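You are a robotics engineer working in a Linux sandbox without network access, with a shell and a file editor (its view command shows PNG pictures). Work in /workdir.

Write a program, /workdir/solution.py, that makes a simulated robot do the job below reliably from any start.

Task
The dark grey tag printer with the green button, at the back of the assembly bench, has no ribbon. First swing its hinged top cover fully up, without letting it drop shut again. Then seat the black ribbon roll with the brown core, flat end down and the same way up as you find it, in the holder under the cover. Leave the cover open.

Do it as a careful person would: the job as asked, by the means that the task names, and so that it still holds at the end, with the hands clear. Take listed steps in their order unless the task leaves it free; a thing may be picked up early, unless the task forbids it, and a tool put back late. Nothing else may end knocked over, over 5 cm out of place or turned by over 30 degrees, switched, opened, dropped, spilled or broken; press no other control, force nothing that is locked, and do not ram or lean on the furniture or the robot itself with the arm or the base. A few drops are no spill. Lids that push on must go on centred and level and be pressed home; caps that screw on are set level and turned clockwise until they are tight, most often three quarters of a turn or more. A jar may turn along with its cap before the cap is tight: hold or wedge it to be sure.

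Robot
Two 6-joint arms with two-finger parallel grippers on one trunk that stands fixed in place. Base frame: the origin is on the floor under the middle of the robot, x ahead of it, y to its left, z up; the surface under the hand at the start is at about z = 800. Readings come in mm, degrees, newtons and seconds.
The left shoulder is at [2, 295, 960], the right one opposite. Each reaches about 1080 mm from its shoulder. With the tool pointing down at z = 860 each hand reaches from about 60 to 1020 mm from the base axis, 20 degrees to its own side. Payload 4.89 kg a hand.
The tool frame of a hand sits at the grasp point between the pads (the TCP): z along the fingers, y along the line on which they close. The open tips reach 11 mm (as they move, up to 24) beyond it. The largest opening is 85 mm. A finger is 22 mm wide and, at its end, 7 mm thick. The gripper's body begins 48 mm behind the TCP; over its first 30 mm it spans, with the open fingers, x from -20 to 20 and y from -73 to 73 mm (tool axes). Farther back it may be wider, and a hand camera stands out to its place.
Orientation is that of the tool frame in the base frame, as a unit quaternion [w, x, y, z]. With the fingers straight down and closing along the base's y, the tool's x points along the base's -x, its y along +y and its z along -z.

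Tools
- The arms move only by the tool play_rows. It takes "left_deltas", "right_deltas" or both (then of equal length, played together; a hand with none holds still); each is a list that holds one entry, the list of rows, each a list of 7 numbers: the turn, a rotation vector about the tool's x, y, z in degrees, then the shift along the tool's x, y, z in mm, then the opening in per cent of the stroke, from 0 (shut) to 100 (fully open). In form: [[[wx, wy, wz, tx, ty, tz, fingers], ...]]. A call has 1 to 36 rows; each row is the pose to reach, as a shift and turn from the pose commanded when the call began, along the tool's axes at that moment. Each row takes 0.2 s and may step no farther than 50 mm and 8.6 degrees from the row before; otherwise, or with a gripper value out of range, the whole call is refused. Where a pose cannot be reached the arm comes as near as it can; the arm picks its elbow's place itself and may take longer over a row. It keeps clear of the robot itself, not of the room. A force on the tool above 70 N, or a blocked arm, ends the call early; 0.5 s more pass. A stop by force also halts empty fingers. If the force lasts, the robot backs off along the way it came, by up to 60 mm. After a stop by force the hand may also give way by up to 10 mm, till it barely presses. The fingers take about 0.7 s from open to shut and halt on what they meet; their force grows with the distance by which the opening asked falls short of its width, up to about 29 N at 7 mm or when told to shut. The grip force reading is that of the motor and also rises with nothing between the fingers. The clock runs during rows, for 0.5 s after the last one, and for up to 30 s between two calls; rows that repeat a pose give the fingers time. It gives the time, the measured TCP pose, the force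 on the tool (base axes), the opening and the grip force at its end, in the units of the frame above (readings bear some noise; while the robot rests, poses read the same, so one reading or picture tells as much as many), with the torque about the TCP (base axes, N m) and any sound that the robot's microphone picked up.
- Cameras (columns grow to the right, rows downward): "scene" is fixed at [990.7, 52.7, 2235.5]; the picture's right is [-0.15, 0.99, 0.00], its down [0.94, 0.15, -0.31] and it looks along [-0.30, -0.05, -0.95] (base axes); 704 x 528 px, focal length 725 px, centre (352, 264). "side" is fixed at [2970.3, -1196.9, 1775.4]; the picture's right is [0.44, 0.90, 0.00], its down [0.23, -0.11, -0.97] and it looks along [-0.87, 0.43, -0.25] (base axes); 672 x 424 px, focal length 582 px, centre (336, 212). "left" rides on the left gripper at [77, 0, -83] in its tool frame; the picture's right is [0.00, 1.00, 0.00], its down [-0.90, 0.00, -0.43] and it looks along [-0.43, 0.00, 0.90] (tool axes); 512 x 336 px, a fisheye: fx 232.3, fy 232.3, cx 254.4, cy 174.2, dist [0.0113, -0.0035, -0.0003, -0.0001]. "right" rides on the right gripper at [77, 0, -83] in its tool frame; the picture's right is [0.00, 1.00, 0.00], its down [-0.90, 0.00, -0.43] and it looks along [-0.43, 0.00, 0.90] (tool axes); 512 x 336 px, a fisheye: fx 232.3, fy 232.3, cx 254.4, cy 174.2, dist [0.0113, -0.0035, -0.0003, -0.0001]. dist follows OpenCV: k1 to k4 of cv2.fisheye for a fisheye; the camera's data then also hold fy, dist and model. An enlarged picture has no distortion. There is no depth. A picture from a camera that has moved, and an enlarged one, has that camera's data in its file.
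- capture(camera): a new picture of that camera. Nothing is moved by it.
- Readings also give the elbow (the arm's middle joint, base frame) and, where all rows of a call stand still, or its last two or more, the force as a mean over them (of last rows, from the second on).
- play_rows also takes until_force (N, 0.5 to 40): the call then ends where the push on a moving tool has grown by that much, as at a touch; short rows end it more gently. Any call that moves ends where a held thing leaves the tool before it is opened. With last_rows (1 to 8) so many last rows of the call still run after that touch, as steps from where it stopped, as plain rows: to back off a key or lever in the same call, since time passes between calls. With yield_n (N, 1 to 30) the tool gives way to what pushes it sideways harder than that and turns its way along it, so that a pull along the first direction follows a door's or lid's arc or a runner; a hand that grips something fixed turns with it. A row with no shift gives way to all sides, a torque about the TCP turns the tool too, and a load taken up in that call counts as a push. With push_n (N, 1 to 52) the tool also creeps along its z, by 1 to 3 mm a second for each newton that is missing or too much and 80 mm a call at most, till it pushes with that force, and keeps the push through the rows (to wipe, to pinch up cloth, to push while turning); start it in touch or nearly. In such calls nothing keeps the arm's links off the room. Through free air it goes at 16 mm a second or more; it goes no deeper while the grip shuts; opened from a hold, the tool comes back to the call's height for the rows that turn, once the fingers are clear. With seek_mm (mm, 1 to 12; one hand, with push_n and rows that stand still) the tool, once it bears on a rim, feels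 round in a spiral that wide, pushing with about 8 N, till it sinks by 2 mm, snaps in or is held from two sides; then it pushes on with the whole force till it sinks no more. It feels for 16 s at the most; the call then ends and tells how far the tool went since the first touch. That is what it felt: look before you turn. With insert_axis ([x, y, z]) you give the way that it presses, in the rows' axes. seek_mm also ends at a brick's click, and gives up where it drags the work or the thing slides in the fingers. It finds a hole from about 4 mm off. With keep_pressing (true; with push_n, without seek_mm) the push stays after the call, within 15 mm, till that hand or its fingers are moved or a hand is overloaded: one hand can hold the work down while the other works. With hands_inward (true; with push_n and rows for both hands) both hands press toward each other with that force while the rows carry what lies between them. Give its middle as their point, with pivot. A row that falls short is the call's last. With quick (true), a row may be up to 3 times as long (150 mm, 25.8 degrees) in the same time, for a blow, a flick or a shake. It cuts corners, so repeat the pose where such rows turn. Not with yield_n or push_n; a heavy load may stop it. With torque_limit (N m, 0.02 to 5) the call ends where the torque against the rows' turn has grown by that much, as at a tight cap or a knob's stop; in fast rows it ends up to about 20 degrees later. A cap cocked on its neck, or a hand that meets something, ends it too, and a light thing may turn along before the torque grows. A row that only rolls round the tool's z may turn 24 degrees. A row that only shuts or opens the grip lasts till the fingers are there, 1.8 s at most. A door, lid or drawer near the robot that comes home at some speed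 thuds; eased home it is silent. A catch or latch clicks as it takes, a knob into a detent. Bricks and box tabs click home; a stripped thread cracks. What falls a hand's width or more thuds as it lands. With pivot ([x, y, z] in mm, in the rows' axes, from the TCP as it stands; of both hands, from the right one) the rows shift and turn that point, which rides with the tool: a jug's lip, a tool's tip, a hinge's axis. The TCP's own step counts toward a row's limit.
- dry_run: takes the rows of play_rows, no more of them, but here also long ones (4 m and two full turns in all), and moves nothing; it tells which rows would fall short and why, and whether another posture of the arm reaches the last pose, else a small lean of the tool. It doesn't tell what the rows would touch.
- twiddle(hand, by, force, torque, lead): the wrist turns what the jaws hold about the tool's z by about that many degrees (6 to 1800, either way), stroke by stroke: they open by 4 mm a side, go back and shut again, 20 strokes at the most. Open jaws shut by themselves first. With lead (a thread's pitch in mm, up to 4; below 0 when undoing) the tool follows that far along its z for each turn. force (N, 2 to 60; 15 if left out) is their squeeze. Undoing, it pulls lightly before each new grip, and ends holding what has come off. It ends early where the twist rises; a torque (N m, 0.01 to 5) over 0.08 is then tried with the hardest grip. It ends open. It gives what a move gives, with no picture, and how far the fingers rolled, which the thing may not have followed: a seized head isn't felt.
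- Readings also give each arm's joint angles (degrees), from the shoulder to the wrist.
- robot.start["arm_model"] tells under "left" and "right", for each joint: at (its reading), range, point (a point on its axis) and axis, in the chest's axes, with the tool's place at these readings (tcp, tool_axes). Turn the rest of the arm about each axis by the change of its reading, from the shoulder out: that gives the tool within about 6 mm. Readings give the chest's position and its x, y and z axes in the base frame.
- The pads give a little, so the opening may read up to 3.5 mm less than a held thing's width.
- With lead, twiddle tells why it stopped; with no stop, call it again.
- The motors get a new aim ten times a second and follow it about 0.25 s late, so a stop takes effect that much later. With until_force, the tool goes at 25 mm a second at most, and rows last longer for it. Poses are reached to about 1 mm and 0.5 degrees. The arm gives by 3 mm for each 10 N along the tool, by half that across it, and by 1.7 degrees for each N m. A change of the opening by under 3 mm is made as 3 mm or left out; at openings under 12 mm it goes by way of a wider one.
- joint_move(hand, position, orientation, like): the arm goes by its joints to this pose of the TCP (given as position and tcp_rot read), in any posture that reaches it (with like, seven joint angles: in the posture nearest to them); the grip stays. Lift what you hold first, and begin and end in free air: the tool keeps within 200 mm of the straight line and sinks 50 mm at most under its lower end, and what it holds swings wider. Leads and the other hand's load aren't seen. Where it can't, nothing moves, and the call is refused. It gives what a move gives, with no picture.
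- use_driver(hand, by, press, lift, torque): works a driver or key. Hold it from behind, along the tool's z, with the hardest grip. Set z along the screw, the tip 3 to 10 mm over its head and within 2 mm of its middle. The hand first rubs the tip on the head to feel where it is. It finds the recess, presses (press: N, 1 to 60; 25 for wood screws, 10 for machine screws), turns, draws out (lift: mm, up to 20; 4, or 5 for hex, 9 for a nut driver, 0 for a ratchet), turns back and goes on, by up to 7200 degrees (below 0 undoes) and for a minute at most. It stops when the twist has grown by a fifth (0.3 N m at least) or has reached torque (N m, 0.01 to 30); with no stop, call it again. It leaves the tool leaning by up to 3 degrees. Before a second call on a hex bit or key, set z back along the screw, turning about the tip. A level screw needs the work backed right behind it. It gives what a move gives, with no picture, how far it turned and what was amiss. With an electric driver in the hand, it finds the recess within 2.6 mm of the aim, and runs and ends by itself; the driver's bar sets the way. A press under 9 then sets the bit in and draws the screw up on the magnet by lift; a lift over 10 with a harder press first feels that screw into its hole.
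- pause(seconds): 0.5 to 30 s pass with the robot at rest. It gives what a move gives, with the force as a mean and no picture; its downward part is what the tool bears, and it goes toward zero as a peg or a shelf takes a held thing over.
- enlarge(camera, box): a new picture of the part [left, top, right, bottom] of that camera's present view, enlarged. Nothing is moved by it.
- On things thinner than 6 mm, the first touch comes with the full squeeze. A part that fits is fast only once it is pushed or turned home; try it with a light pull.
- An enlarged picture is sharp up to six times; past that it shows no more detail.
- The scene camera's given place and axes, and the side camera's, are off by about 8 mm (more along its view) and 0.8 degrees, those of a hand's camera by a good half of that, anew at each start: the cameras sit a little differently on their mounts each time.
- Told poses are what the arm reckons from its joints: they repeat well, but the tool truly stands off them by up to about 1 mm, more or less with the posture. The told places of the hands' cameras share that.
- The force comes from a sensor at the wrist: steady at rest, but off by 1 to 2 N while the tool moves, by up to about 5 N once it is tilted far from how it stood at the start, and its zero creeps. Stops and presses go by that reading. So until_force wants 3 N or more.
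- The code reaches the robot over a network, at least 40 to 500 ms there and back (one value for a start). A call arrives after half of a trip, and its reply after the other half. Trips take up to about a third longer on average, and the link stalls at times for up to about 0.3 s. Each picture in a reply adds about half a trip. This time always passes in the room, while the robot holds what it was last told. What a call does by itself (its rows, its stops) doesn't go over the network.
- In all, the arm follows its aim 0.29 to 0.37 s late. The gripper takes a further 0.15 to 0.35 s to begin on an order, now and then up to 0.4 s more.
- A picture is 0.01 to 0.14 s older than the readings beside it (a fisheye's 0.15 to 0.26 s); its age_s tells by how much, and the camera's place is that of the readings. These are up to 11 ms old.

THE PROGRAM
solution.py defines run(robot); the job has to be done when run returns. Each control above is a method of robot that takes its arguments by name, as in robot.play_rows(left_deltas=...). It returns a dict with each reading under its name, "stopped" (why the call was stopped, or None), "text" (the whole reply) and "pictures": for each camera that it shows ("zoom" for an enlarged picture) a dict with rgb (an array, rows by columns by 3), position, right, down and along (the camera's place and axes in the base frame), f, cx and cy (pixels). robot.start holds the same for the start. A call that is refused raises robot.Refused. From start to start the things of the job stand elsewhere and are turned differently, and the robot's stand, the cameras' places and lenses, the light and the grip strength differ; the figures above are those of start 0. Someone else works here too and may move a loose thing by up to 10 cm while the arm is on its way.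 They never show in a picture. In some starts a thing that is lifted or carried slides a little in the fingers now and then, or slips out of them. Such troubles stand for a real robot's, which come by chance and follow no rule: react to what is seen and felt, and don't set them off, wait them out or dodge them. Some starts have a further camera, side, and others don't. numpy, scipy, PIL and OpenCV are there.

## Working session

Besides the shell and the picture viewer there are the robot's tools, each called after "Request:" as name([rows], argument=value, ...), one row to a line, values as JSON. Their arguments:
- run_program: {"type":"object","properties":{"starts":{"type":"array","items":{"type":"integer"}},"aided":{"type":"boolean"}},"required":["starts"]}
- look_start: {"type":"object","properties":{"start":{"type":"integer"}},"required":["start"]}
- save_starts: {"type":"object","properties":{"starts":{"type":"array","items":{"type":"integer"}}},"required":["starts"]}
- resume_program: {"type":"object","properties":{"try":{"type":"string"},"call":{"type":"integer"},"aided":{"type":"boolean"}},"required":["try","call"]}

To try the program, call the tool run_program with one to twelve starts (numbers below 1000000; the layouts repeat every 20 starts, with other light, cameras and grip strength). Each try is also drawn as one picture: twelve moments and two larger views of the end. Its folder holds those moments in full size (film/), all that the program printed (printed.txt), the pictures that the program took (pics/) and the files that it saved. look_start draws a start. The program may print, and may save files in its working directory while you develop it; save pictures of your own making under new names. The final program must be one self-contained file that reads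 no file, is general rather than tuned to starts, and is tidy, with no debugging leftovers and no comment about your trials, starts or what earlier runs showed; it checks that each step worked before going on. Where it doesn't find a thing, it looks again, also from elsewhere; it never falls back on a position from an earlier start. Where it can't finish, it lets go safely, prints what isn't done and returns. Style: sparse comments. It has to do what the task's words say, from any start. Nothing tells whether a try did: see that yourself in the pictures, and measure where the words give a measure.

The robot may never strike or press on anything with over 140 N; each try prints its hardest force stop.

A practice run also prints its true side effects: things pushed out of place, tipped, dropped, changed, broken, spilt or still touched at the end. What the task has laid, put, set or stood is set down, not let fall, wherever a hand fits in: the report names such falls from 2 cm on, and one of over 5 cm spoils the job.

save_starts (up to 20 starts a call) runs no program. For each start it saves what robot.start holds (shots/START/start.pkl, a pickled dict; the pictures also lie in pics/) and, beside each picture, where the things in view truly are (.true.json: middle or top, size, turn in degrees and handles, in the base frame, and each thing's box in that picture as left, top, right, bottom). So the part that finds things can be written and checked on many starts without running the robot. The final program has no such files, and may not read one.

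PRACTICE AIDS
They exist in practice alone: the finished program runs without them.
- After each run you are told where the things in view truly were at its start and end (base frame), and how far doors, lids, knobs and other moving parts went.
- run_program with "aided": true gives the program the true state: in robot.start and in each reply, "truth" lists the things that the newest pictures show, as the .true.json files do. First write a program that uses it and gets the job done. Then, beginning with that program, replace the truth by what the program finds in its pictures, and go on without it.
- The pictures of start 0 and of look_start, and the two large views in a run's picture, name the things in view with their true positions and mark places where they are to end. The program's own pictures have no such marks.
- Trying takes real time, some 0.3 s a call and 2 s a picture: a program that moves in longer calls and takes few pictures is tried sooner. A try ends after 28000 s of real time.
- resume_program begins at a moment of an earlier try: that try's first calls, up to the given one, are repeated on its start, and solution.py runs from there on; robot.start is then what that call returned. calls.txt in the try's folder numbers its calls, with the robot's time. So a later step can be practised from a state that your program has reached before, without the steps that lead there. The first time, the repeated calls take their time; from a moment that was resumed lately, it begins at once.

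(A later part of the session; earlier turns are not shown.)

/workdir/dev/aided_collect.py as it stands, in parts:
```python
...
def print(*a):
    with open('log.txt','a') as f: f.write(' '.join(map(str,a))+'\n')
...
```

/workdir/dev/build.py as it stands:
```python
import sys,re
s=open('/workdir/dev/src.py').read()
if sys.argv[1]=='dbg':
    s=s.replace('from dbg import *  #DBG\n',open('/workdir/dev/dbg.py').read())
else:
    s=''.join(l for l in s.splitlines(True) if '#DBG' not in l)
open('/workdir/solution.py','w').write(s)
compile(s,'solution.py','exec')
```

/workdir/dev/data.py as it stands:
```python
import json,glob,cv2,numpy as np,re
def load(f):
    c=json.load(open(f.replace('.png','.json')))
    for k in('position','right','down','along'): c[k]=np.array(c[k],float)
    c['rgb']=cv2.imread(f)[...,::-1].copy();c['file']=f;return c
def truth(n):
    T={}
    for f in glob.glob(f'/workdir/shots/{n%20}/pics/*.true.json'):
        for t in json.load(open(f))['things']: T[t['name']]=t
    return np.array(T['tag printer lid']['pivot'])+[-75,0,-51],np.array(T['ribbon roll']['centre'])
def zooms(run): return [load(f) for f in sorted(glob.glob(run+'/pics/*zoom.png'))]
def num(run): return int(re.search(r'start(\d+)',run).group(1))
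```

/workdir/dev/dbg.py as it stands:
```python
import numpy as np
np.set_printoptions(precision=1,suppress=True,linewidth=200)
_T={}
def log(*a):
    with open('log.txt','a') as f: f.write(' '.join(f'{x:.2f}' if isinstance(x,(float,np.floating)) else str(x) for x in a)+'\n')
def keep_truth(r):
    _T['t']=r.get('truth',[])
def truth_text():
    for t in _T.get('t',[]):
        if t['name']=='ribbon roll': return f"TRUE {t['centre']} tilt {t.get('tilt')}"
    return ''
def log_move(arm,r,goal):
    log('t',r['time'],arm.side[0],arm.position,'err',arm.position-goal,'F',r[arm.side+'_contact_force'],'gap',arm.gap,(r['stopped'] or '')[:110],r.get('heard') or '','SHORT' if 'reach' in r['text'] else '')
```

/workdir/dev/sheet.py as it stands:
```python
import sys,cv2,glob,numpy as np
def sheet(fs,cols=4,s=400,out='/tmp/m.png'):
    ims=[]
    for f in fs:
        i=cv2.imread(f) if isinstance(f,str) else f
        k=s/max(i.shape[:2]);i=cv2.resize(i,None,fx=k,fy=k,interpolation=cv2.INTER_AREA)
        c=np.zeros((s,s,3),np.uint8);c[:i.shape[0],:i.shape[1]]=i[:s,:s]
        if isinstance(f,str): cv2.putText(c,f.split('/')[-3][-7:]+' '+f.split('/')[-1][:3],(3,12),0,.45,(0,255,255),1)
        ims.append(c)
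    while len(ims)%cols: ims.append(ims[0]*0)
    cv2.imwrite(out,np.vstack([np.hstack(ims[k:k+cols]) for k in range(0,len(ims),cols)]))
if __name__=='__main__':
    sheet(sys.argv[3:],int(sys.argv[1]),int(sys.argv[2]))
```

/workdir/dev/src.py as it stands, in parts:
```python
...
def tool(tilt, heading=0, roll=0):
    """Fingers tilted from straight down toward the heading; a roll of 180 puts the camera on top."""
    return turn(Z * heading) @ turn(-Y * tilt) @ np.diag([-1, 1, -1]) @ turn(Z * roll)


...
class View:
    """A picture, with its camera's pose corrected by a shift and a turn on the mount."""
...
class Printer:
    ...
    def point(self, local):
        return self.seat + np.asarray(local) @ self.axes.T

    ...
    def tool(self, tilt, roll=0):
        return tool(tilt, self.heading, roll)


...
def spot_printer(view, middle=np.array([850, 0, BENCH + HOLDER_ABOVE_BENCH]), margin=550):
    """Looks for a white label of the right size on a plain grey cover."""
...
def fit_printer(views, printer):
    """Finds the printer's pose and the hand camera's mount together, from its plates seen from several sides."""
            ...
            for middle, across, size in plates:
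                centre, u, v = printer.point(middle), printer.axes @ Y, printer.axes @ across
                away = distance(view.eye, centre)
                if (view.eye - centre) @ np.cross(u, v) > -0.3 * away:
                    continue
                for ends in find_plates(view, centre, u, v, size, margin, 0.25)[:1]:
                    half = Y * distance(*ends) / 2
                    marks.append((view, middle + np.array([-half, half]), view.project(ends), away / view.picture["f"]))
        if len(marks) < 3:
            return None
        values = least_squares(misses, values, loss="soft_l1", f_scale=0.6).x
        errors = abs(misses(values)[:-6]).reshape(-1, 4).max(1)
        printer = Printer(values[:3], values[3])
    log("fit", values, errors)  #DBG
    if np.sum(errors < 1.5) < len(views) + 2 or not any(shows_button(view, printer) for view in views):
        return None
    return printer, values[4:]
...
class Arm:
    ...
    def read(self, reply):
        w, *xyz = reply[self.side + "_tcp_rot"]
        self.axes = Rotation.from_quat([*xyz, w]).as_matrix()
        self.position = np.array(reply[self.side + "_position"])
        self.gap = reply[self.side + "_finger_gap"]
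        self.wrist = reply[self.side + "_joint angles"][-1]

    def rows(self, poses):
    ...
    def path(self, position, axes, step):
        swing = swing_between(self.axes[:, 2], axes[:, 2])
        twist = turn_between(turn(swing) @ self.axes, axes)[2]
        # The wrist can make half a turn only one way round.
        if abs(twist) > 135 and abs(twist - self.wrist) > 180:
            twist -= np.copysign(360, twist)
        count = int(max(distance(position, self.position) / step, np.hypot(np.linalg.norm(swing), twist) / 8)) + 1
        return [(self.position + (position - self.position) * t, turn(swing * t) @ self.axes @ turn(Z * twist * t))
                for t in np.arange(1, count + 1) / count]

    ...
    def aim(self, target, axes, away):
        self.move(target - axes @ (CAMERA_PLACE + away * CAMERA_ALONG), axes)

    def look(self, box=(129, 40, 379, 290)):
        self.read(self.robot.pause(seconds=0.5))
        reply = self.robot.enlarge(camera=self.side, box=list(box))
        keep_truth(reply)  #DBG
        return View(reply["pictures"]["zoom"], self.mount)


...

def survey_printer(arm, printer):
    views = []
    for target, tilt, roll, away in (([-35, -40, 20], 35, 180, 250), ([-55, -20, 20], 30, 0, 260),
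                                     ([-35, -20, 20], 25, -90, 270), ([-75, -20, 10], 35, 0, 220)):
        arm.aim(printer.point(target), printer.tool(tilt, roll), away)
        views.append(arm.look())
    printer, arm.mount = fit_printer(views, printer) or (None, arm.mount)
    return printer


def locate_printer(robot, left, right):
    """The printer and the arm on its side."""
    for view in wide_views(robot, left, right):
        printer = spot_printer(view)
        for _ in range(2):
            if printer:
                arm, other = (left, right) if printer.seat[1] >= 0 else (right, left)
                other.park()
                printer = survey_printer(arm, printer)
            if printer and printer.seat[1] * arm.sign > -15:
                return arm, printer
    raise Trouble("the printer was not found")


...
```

```bash
cd /workdir/dev; python3 - <<'E'
s=open('src.py').read()
s=s.replace('''        if abs(twist) > 135 and abs(twist - self.wrist) > 180:
            twist -= np.copysign(360, twist)
''','''        way = self.sign * np.sign(axes[0, 0])
        if twist * way < -135:
            twist += 360 * way
''')
s=s.replace('''        self.wrist = reply[self.side + "_joint angles"][-1]\n''','')
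s=s.replace("if len(marks) < 3:","if len(marks) < 2:")
s=s.replace("([-55, -20, 20], 30, 0, 260)","([-45, -20, 20], 20, 0, 270)")
open('src.py','w').write(s)
E
python3 build.py dbg; cat > /tmp/t8.py <<'E'
import sys;sys.path.insert(0,'/workdir/dev')
from data import *
from src import *
import src
src.log=print
r='/workdir/runs/008_start0'
S,c=truth(num(r));Zs=zooms(r)
p=spot_printer(View(load(r+'/pics/000_scene.png')))
print(fit_printer([View(z) for z in Zs[:4]],p))
E
python3 /tmp/t8.py; python3 sheet.py 4 400 $(ls ../runs/008_start0/pics/*zoom.png | head -4)
```

```text
fit [896.2  23.4 904.8  -0.2   7.7  -0.9   1.3   0.2  -0.1   0.4] [0.7 0.3 0.2 0.4 0.1 0.2 0.2 0.5]
(<src.Printer object at 0x7fe29a966450>, array([ 7.7, -0.9,  1.3,  0.2, -0.1,  0.4]))
```

View /tmp/m.png

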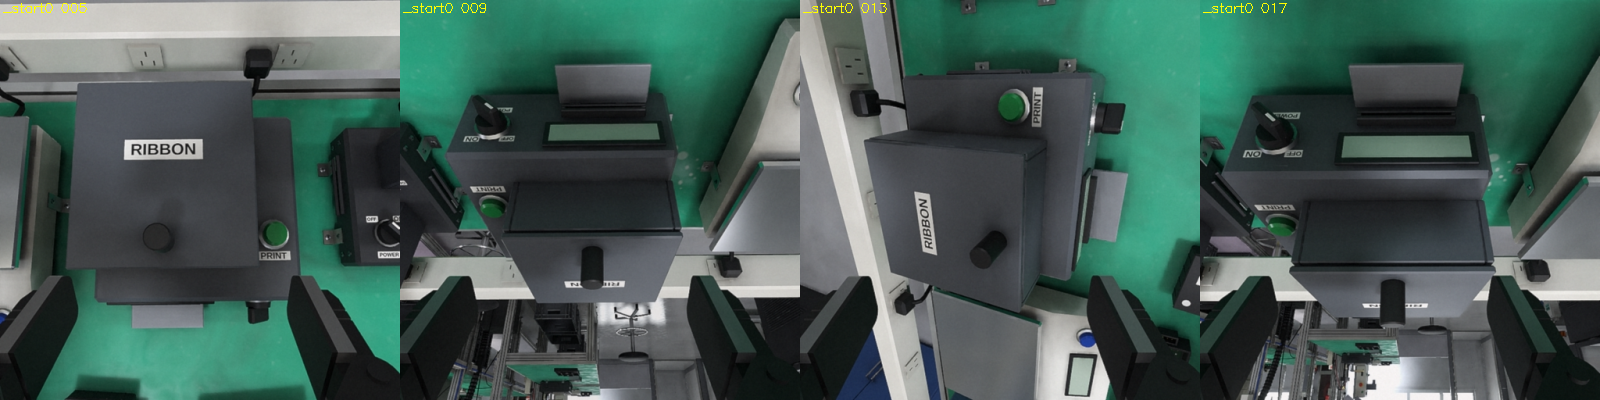

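```bash
cd /workdir/dev; python3 - <<'E'
s=open('src.py').read()
a=s.index('def survey_printer');b=s.index('def locate_printer')
s=s[:a]+'''def survey_printer(arm, printer):
    views = []
    for target, tilt, roll, away in (([-35, -30, 20], 15, 0, 270), ([-35, -55, 20], 35, 180, 250),
                                     ([-65, -35, 10], 30, 0, 230), ([-35, -20, 20], 25, -90, 270)):
        arm.aim(printer.point(target), printer.tool(tilt, roll), away)
        views.append(arm.look())
        printer = spot_printer(views[-1], printer.seat, 100) or printer
    printer, arm.mount = fit_printer(views, printer) or (None, arm.mount)
    return printer


'''+s[b:]
open('src.py','w').write(s)
E
python3 build.py dbg
```

```text
(no output)
```

Request:
run_program(starts=[0,21,32], aided=true)

```text
start 0: the program ran to its end; ended at 154 s after 80 calls; force stops 0; side effects: none; picture: runs/009_start0/film.png
truly, at the start (base frame, mm): tag printer lid middle [891.0, 25.0, 952.0], turned to -0.0 degrees (shut 0.0, open 100.0); ribbon roll middle [491.0, 18.0, 820.0], turned -69.0 degrees; tag printer ribbon seat top [895.0, 25.0, 903.0], turned -90.0 degrees; control unit lid middle [619.0, -204.0, 832.0], turned to -0.0 degrees (shut 0.0, open 110.0); control unit middle [620.0, -204.0, 815.0], turned -93.0 degrees; control unit lid middle [619.0, -54.0, 832.0], turned to -0.0 degrees (shut 0.0, open 110.0)
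truly, at the end (base frame, mm): tag printer lid middle [982.0, 25.0, 1032.0], turned to 100.0 degrees (shut 0.0, open 100.0); ribbon roll middle [896.0, 23.0, 923.0], turned -67.0 degrees; tag printer ribbon seat top [895.0, 25.0, 903.0], turned -90.0 degrees
truly, parts that move: tag printer lid turns from 0 (shut) to 100 (open) degrees: -0 at the start, -0 to 100 on the way, 100 at the end; control unit lid turns from 0 (shut) to 110 (open) degrees: -0 at the start, -0 to -0 on the way, -0 at the end; control unit lid turns from 0 (shut) to 110 (open) degrees: -0 at the start, -0 to -0 on the way, -0 at the end; tag printer print button slides from 0 (shut) to 5 (open) mm: -0 at the start, -0 to -0 on the way, -0 at the end; tag printer power switch turns from 0 (shut) to 90 (open) degrees: 0 at the start, 0 to 0 on the way, 0 at the end; counting scale tare button slides from 0 (shut) to 5 (open) mm: -0 at the start, -0 to -0 on the way, -0 at the end; screwdriver direction switch slides from 0 (shut) to 10 (open) mm: -0 at the start, -0 to -0 on the way, -0 at the end; screwdriver charger power switch turns from 0 (shut) to 90 (open) degrees: 0 at the start, 0 to 0 on the way, 0 at the end
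Done: the cover is open and the roll is seated.

start 21: the program ran to its end; ended at 162 s after 85 calls; force stops 0; side effects: none; picture: runs/009_start21/film.png
truly, at the start (base frame, mm): tag printer lid middle [891.0, -25.0, 952.0], turned to -0.0 degrees (shut 0.0, open 100.0); ribbon roll middle [364.0, -121.0, 820.0], turned 107.0 degrees; loaded housing middle [500.0, 135.0, 811.0], turned -90.0 degrees; circuit board middle [500.0, 135.0, 810.0], turned -90.0 degrees; sensor middle [490.0, 5.0, 812.0], turned -90.0 degrees; loaded housing middle [580.0, 135.0, 811.0], turned -87.0 degrees; circuit board middle [580.0, 135.0, 810.0], turned -87.0 degrees; cover middle [504.0, 277.0, 805.0], turned -89.0 degrees; sensor middle [560.0, 5.0, 812.0], turned -94.0 degrees; tray middle [540.0, 275.0, 811.0], turned -91.0 degrees; cover middle [577.0, 273.0, 805.0], turned -89.0 degrees; control unit lid middle [524.0, -160.0, 832.0], turned to -0.0 degrees (shut 0.0, open 110.0)
truly, at the end (base frame, mm): tag printer lid middle [982.0, -25.0, 1032.0], turned to 100.0 degrees (shut 0.0, open 100.0); ribbon roll middle [894.0, -25.0, 923.0], turned 148.0 degrees; tag printer ribbon seat top [895.0, -25.0, 903.0], turned -90.0 degrees; control unit lid middle [524.0, -310.0, 832.0], turned to -0.0 degrees (shut 0.0, open 110.0); control unit middle [525.0, -310.0, 815.0], turned -93.0 degrees; control unit lid middle [524.0, -160.0, 832.0], turned to -0.0 degrees (shut 0.0, open 110.0)
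truly, parts that move: tag printer lid turns from 0 (shut) to 100 (open) degrees: -0 at the start, -0 to 100 on the way, 100 at the end; control unit lid turns from 0 (shut) to 110 (open) degrees: -0 at the start, -0 to -0 on the way, -0 at the end; tag printer print button slides from 0 (shut) to 5 (open) mm: -0 at the start, -0 to -0 on the way, -0 at the end; tag printer power switch turns from 0 (shut) to 90 (open) degrees: 0 at the start, 0 to 0 on the way, 0 at the end; counting scale tare button slides from 0 (shut) to 5 (open) mm: -0 at the start, -0 to -0 on the way, -0 at the end; screwdriver direction switch slides from 0 (shut) to 10 (open) mm: -0 at the start, -0 to -0 on the way, -0 at the end; screwdriver charger power switch turns from 0 (shut) to 90 (open) degrees: 0 at the start, 0 to 0 on the way, 0 at the end; counting scale pan slides from -1 (shut) to 9 (open) mm: -0 at the start, -0 to -0 on the way, -0 at the end
Done: the cover is open and the roll is seated.

start 32: the program ran to its end; ended at 125 s after 72 calls; force stops 0; side effects: none; picture: runs/009_start32/film.png
truly, at the start (base frame, mm): tag printer lid middle [891.0, -25.0, 952.0], turned to -0.0 degrees (shut 0.0, open 100.0); ribbon roll middle [302.0, -191.0, 820.0], turned 170.0 degrees; control unit lid middle [489.0, -310.0, 832.0], turned to -0.0 degrees (shut 0.0, open 110.0); control unit lid middle [489.0, -160.0, 832.0], turned to -0.0 degrees (shut 0.0, open 110.0); control unit middle [490.0, -310.0, 815.0], turned -93.0 degrees; control unit middle [490.0, -160.0, 815.0], turned -86.0 degrees
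truly, at the end (base frame, mm): tag printer lid middle [982.0, -25.0, 1032.0], turned to 100.0 degrees (shut 0.0, open 100.0); ribbon roll middle [896.0, -25.0, 923.0], turned -169.0 degrees; tag printer ribbon seat top [895.0, -25.0, 903.0], turned -90.0 degrees; control unit lid middle [489.0, -310.0, 832.0], turned to -0.0 degrees (shut 0.0, open 110.0); control unit middle [490.0, -310.0, 815.0], turned -93.0 degrees; control unit lid middle [489.0, -160.0, 832.0], turned to -0.0 degrees (shut 0.0, open 110.0)
truly, parts that move: tag printer lid turns from 0 (shut) to 100 (open) degrees: -0 at the start, -0 to 100 on the way, 100 at the end; control unit lid turns from 0 (shut) to 110 (open) degrees: -0 at the start, -0 to -0 on the way, -0 at the end; control unit lid turns from 0 (shut) to 110 (open) degrees: -0 at the start, -0 to -0 on the way, -0 at the end; tag printer print button slides from 0 (shut) to 5 (open) mm: -0 at the start, -0 to -0 on the way, -0 at the end; tag printer power switch turns from 0 (shut) to 90 (open) degrees: 0 at the start, 0 to 0 on the way, 0 at the end; screwdriver charger power switch turns from 0 (shut) to 90 (open) degrees: 0 at the start, 0 to 0 on the way, 0 at the end; counting scale tare button slides from 0 (shut) to 5 (open) mm: -0 at the start, -0 to -0 on the way, -0 at the end; counting scale pan slides from -1 (shut) to 9 (open) mm: -0 at the start, -0 to -0 on the way, -0 at the end
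Done: the cover is open and the roll is seated.
```

```bash
cd /workdir; cut -c1-170 runs/009_start21/log.txt; echo; grep -v '^t ' runs/009_start0/log.txt; echo; grep -v '^t ' runs/009_start32/log.txt; grep -h SHORT runs/009*/log.txt
```

```text
t 4.00 l [ 329.1  600.5 1249.9] err [-0.9  0.5 -0.1] F [0.5, -0.8, -0.5] gap 85.10   
t 7.50 r [ 757.2  -43.6 1067.9] err [-0.4  0.9 -0.3] F [-0.3, 0.9, 0.2] gap 85.10   
t 15.40 r [ 800.   -79.1 1057.9] err [ 0.1 -0.2  0.5] F [-0.2, 0.4, 1.5] gap 85.10   
t 23.30 r [ 745.9  -61.8 1010. ] err [ 0.5 -0.4 -0. ] F [0.2, 0.9, 1.5] gap 85.10   
t 29.10 r [ 788.6  -85.6 1068.6] err [-0.2 -0.1 -0.1] F [0.5, 0.7, 0.3] gap 85.10   
fit [894.3 -23.7 902.3   0.8  -2.5  -1.   -6.7  -0.    0.4  -0.4] [0.2 0.1 0.6 0.4 0.1 0.3 0.5 0.1 0.2]
t 35.50 r [ 769.2  -25.6 1001.3] err [-0.3 -0.2  0.1] F [-1.5, 0.3, 1.9] gap 42.20   
t 37.00 r [803.2 -24.8 989.4] err [0.8 0.2 0.2] F [-1.2, 1.3, 1.6] gap 42.20   
t 41.00 r [834.4 -24.8 977.3] err [-0.9 -0.3  0. ] F [-1.6, 0.5, 1.4] gap 42.20   
t 42.90 r [834.4 -25.  977.3] err [ 0.  -0.2  0. ] F [-1.3, 0.5, 1.6] gap 16.50   
t 47.30 r [ 881.3  -24.9 1058.6] err [-0.8 -1.1  0.8] F [-4.4, -4.9, 3.0] gap 16.50   
t 49.40 r [ 881.3  -25.  1058.6] err [ 0.  -0.1  0. ] F [0.0, 0.1, 0.9] gap 42.90   
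t 50.90 r [ 857.8  -23.7 1100.8] err [ 1.4  1.3 -1.1] F [0.1, 0.4, -0.1] gap 42.90   
t 53.00 r [ 738.6  -26.9 1077.1] err [-0.7 -1.1 -0.2] F [-1.1, 0.9, 1.2] gap 42.90   
cover 42 0.25
t 57.80 r [739.7 -24.9 999.1] err [ 0.4  0.9 -0.2] F [-1.1, 1.1, 1.8] gap 0.00   
t 63.10 r [ 843.1  -24.9 1013.5] err [-0.  -0.5 -0.5] F [-1.9, 1.1, 1.0] gap 0.00   
t 67.20 r [ 945.2  -23.4 1053.4] err [ 0.3 -0.4 -0.5] F [-2.7, 0.8, 1.4] gap 0.00   
t 69.60 r [ 955.7  -22.5 1051.8] err [-10.3   0.2   3.5] F [-2.8, 0.9, 1.6] gap 0.00 stopped in row 7 (right hand): the force on the tool changed by as much as was asked;
t 72.00 r [ 885.   -24.2 1066.3] err [-0.7 -0.7 -0.5] F [-1.2, 1.5, 1.0] gap 85.10   
t 77.70 r [ 820.8  -24.2 1153.3] err [0.6 0.5 0.7] F [-0.6, 0.8, 1.0] gap 85.10   
cover 101 0.26
t 81.90 r [ 724.   -26.8 1072.5] err [-0.3 -0.8  0.2] F [0.8, 0.7, 0.9] gap 85.10   
t 86.70 r [ 345.2 -100.5 1040.1] err [-0.8  1.5  0.8] F [0.3, 1.0, 0.4] gap 85.10   
roll [ 364.2 -120.7  842.3] TRUE [364.0, -121.0, 820.0] tilt 0
t 91.10 r [ 360.2 -120.6  949. ] err [-0.   0.1  0.7] F [0.0, 0.0, 1.0] gap 85.10   
roll [ 364.7 -120.5  841. ] TRUE [364.0, -121.0, 820.0] tilt 0
t 95.00 r [ 361.5 -120.   867.2] err [ 0.8  0.5 -0.8] F [-0.1, 0.2, 1.1] gap 85.10   
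no roll near [ 364.7 -120.5  841. ] TRUE [340.0, -215.0, 820.0] tilt 0
t 98.90 r [ 361.2 -120.8  970.8] err [-0.3 -0.8 -0.2] F [-0.9, 0.4, 0.5] gap 85.10   
no roll near [ 364.7 -120.5  841. ] TRUE [340.0, -215.0, 820.0] tilt 0
t 102.70 r [ 361.2 -119.9 1039.7] err [-0.2  0.9  0.4] F [-0.4, 0.6, 0.5] gap 85.10   
t 104.50 r [ 360.8 -120.9 1038.7] err [-0.6 -0.1 -0.6] F [-0.7, 0.8, 0.8] gap 85.10   
roll [ 341.6 -214.5  842.2] TRUE [340.0, -215.0, 820.0] tilt 0
t 109.60 r [ 338.3 -212.5  948.6] err [-0.2 -0.6  0.3] F [-0.7, -0.3, -0.2] gap 85.10   
roll [ 340.7 -215.6  840.7] TRUE [340.0, -215.0, 820.0] tilt 0
t 113.40 r [ 338. -213.  868.] err [0.3 0.1 0.3] F [-0.1, 0.3, 0.6] gap 85.10   
roll [ 341.1 -215.6  839.7] TRUE [340.0, -215.0, 820.0] tilt 0
t 119.10 r [ 338.4 -213.   837.9] err [ 0.4  0.1 -0.8] F [-0.4, -0.4, 0.3] gap 85.10   
roll [ 341.4 -215.6  839.5] TRUE [340.0, -215.0, 820.0] tilt 0
t 123.90 r [ 338.4 -213.   838. ] err [0.1 0.  0. ] F [-0.5, 0.1, 0.6] gap 53.10   
t 125.60 r [ 338.2 -213.5  909.5] err [-0.2 -0.5  0.2] F [-0.4, 0.1, -0.6] gap 53.10   
t 130.10 r [694.3 -25.1 908.9] err [-0.   1.4 -0.4] F [-1.1, 0.4, -0.2] gap 53.10   
t 132.20 r [ 754.9  -26.6 1007. ] err [ 0.6 -1.  -0.3] F [-0.5, 0.4, 0.1] gap 53.10   
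t 134.60 r [ 890.   -22.8 1007.2] err [-0.3  0.9 -0.1] F [-0.5, -0.1, -0.3] gap 53.10   
roll [ 894.   -22.1 1007.8] TRUE [893.0, -24.0, 988.0] tilt 0
axis -1.50 0.90
t 138.60 r [890.6 -24.3 963.6] err [0.5 0.2 0. ] F [0.0, 0.5, -0.3] gap 53.10   
roll [894.5 -23.2 964.1] TRUE [894.0, -25.0, 945.0] tilt 1
axis 0.00 0.89
t 142.20 r [889.8 -24.9 958.8] err [-0.2 -0.1  0.1] F [0.3, -0.1, -0.2] gap 53.10   
roll [894.2 -24.3 959.4] TRUE [893.0, -26.0, 940.0] tilt 1
axis 0.00 0.87
t 147.30 r [890.5 -24.6 942.4] err [0.6 0.1 5.8] F [0.0, 0.5, 1.4] gap 53.10 stopped in row 9 (right hand): the force on the tool changed by as much as was asked; the com
foot [0.6 0.1 0.8] False
t 148.80 r [890.5 -24.6 942.4] err [0. 0. 0.] F [-0.2, 0.6, 1.1] gap 68.30   
t 150.40 r [ 890.4  -24.5 1011.7] err [-0.1  0.1 -0.6] F [0.1, 0.2, -0.6] gap 68.30   
t 151.80 r [ 864.7  -24.4 1032. ] err [ 0.4 -0.3 -0.3] F [0.2, -0.1, 0.2] gap 68.30   
roll [894.3 -23.9 943.6] TRUE [894.0, -25.0, 923.0] tilt 0
t 155.90 r [ 820.   -25.1 1153.2] err [-0.2 -0.4  0.6] F [-0.4, 1.2, 0.7] gap 68.30   
cover 101 0.24
t 161.90 r [ 450.2 -300.6 1248. ] err [ 0.2 -0.6 -2. ] F [-1.4, 1.4, 1.6] gap 68.30   

fit [895.7  23.5 905.2  -0.1   6.7  -0.    0.6   0.3   0.1   0.3] [0.2 0.  0.4 0.3 0.1 0.1 0.3 0.1 0.1]
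cover 40 0.38
cover 99 0.52
roll [492.   16.6 843.5] TRUE [491.0, 18.0, 820.0] tilt 0
roll [491.8  16.7 843.5] TRUE [491.0, 18.0, 820.0] tilt 0
no roll near [491.8  16.7 843.5] TRUE [476.0, 86.0, 820.0] tilt 0
roll [477.2  84.8 842.7] TRUE [476.0, 86.0, 820.0] tilt 0
roll [476.8  85.2 843.1] TRUE [476.0, 86.0, 820.0] tilt 0
roll [476.8  85.4 842.3] TRUE [476.0, 86.0, 820.0] tilt 0
roll [476.5  85.8 842. ] TRUE [476.0, 86.0, 820.0] tilt 0
roll [ 895.2   23.4 1010.3] TRUE [895.0, 24.0, 988.0] tilt 0
axis -1.00 0.91
roll [896.2  23.9 967.7] TRUE [896.0, 24.0, 945.0] tilt 1
axis 0.00 0.87
roll [895.6  23.  961.5] TRUE [896.0, 23.0, 940.0] tilt 1
axis -0.50 0.86
foot [ 0.3 -0.5  0.2] False
roll [896.5  22.3 946.4] TRUE [896.0, 23.0, 923.0] tilt 0
cover 99 0.47

fit [895.  -25.9 903.2   0.1   1.6  -2.1  -3.1  -0.   -0.2  -0.2] [0.2 0.2 0.3 0.2 0.1 0.  0.3 0.1 0. ]
cover 40 0.45
cover 99 0.51
roll [ 302.  -191.4  841.6] TRUE [302.0, -191.0, 820.0] tilt 0
roll [ 302.  -192.   841.1] TRUE [302.0, -191.0, 820.0] tilt 0
roll [ 302.  -192.5  840.7] TRUE [302.0, -191.0, 820.0] tilt 0
roll [ 302.1 -192.2  840.7] TRUE [302.0, -191.0, 820.0] tilt 0
roll [ 894.6  -27.1 1007.7] TRUE [894.0, -26.0, 988.0] tilt 0
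axis -1.00 0.91
roll [895.2 -25.2 965.4] TRUE [895.0, -24.0, 945.0] tilt 1
axis -1.50 0.87
roll [894.3 -25.9 959.8] TRUE [895.0, -25.0, 940.0] tilt 2
axis 0.00 0.86
foot [ 0.8 -0.3  0.3] False
roll [895.9 -25.9 943.6] TRUE [896.0, -25.0, 923.0] tilt 0
cover 100 0.53
```

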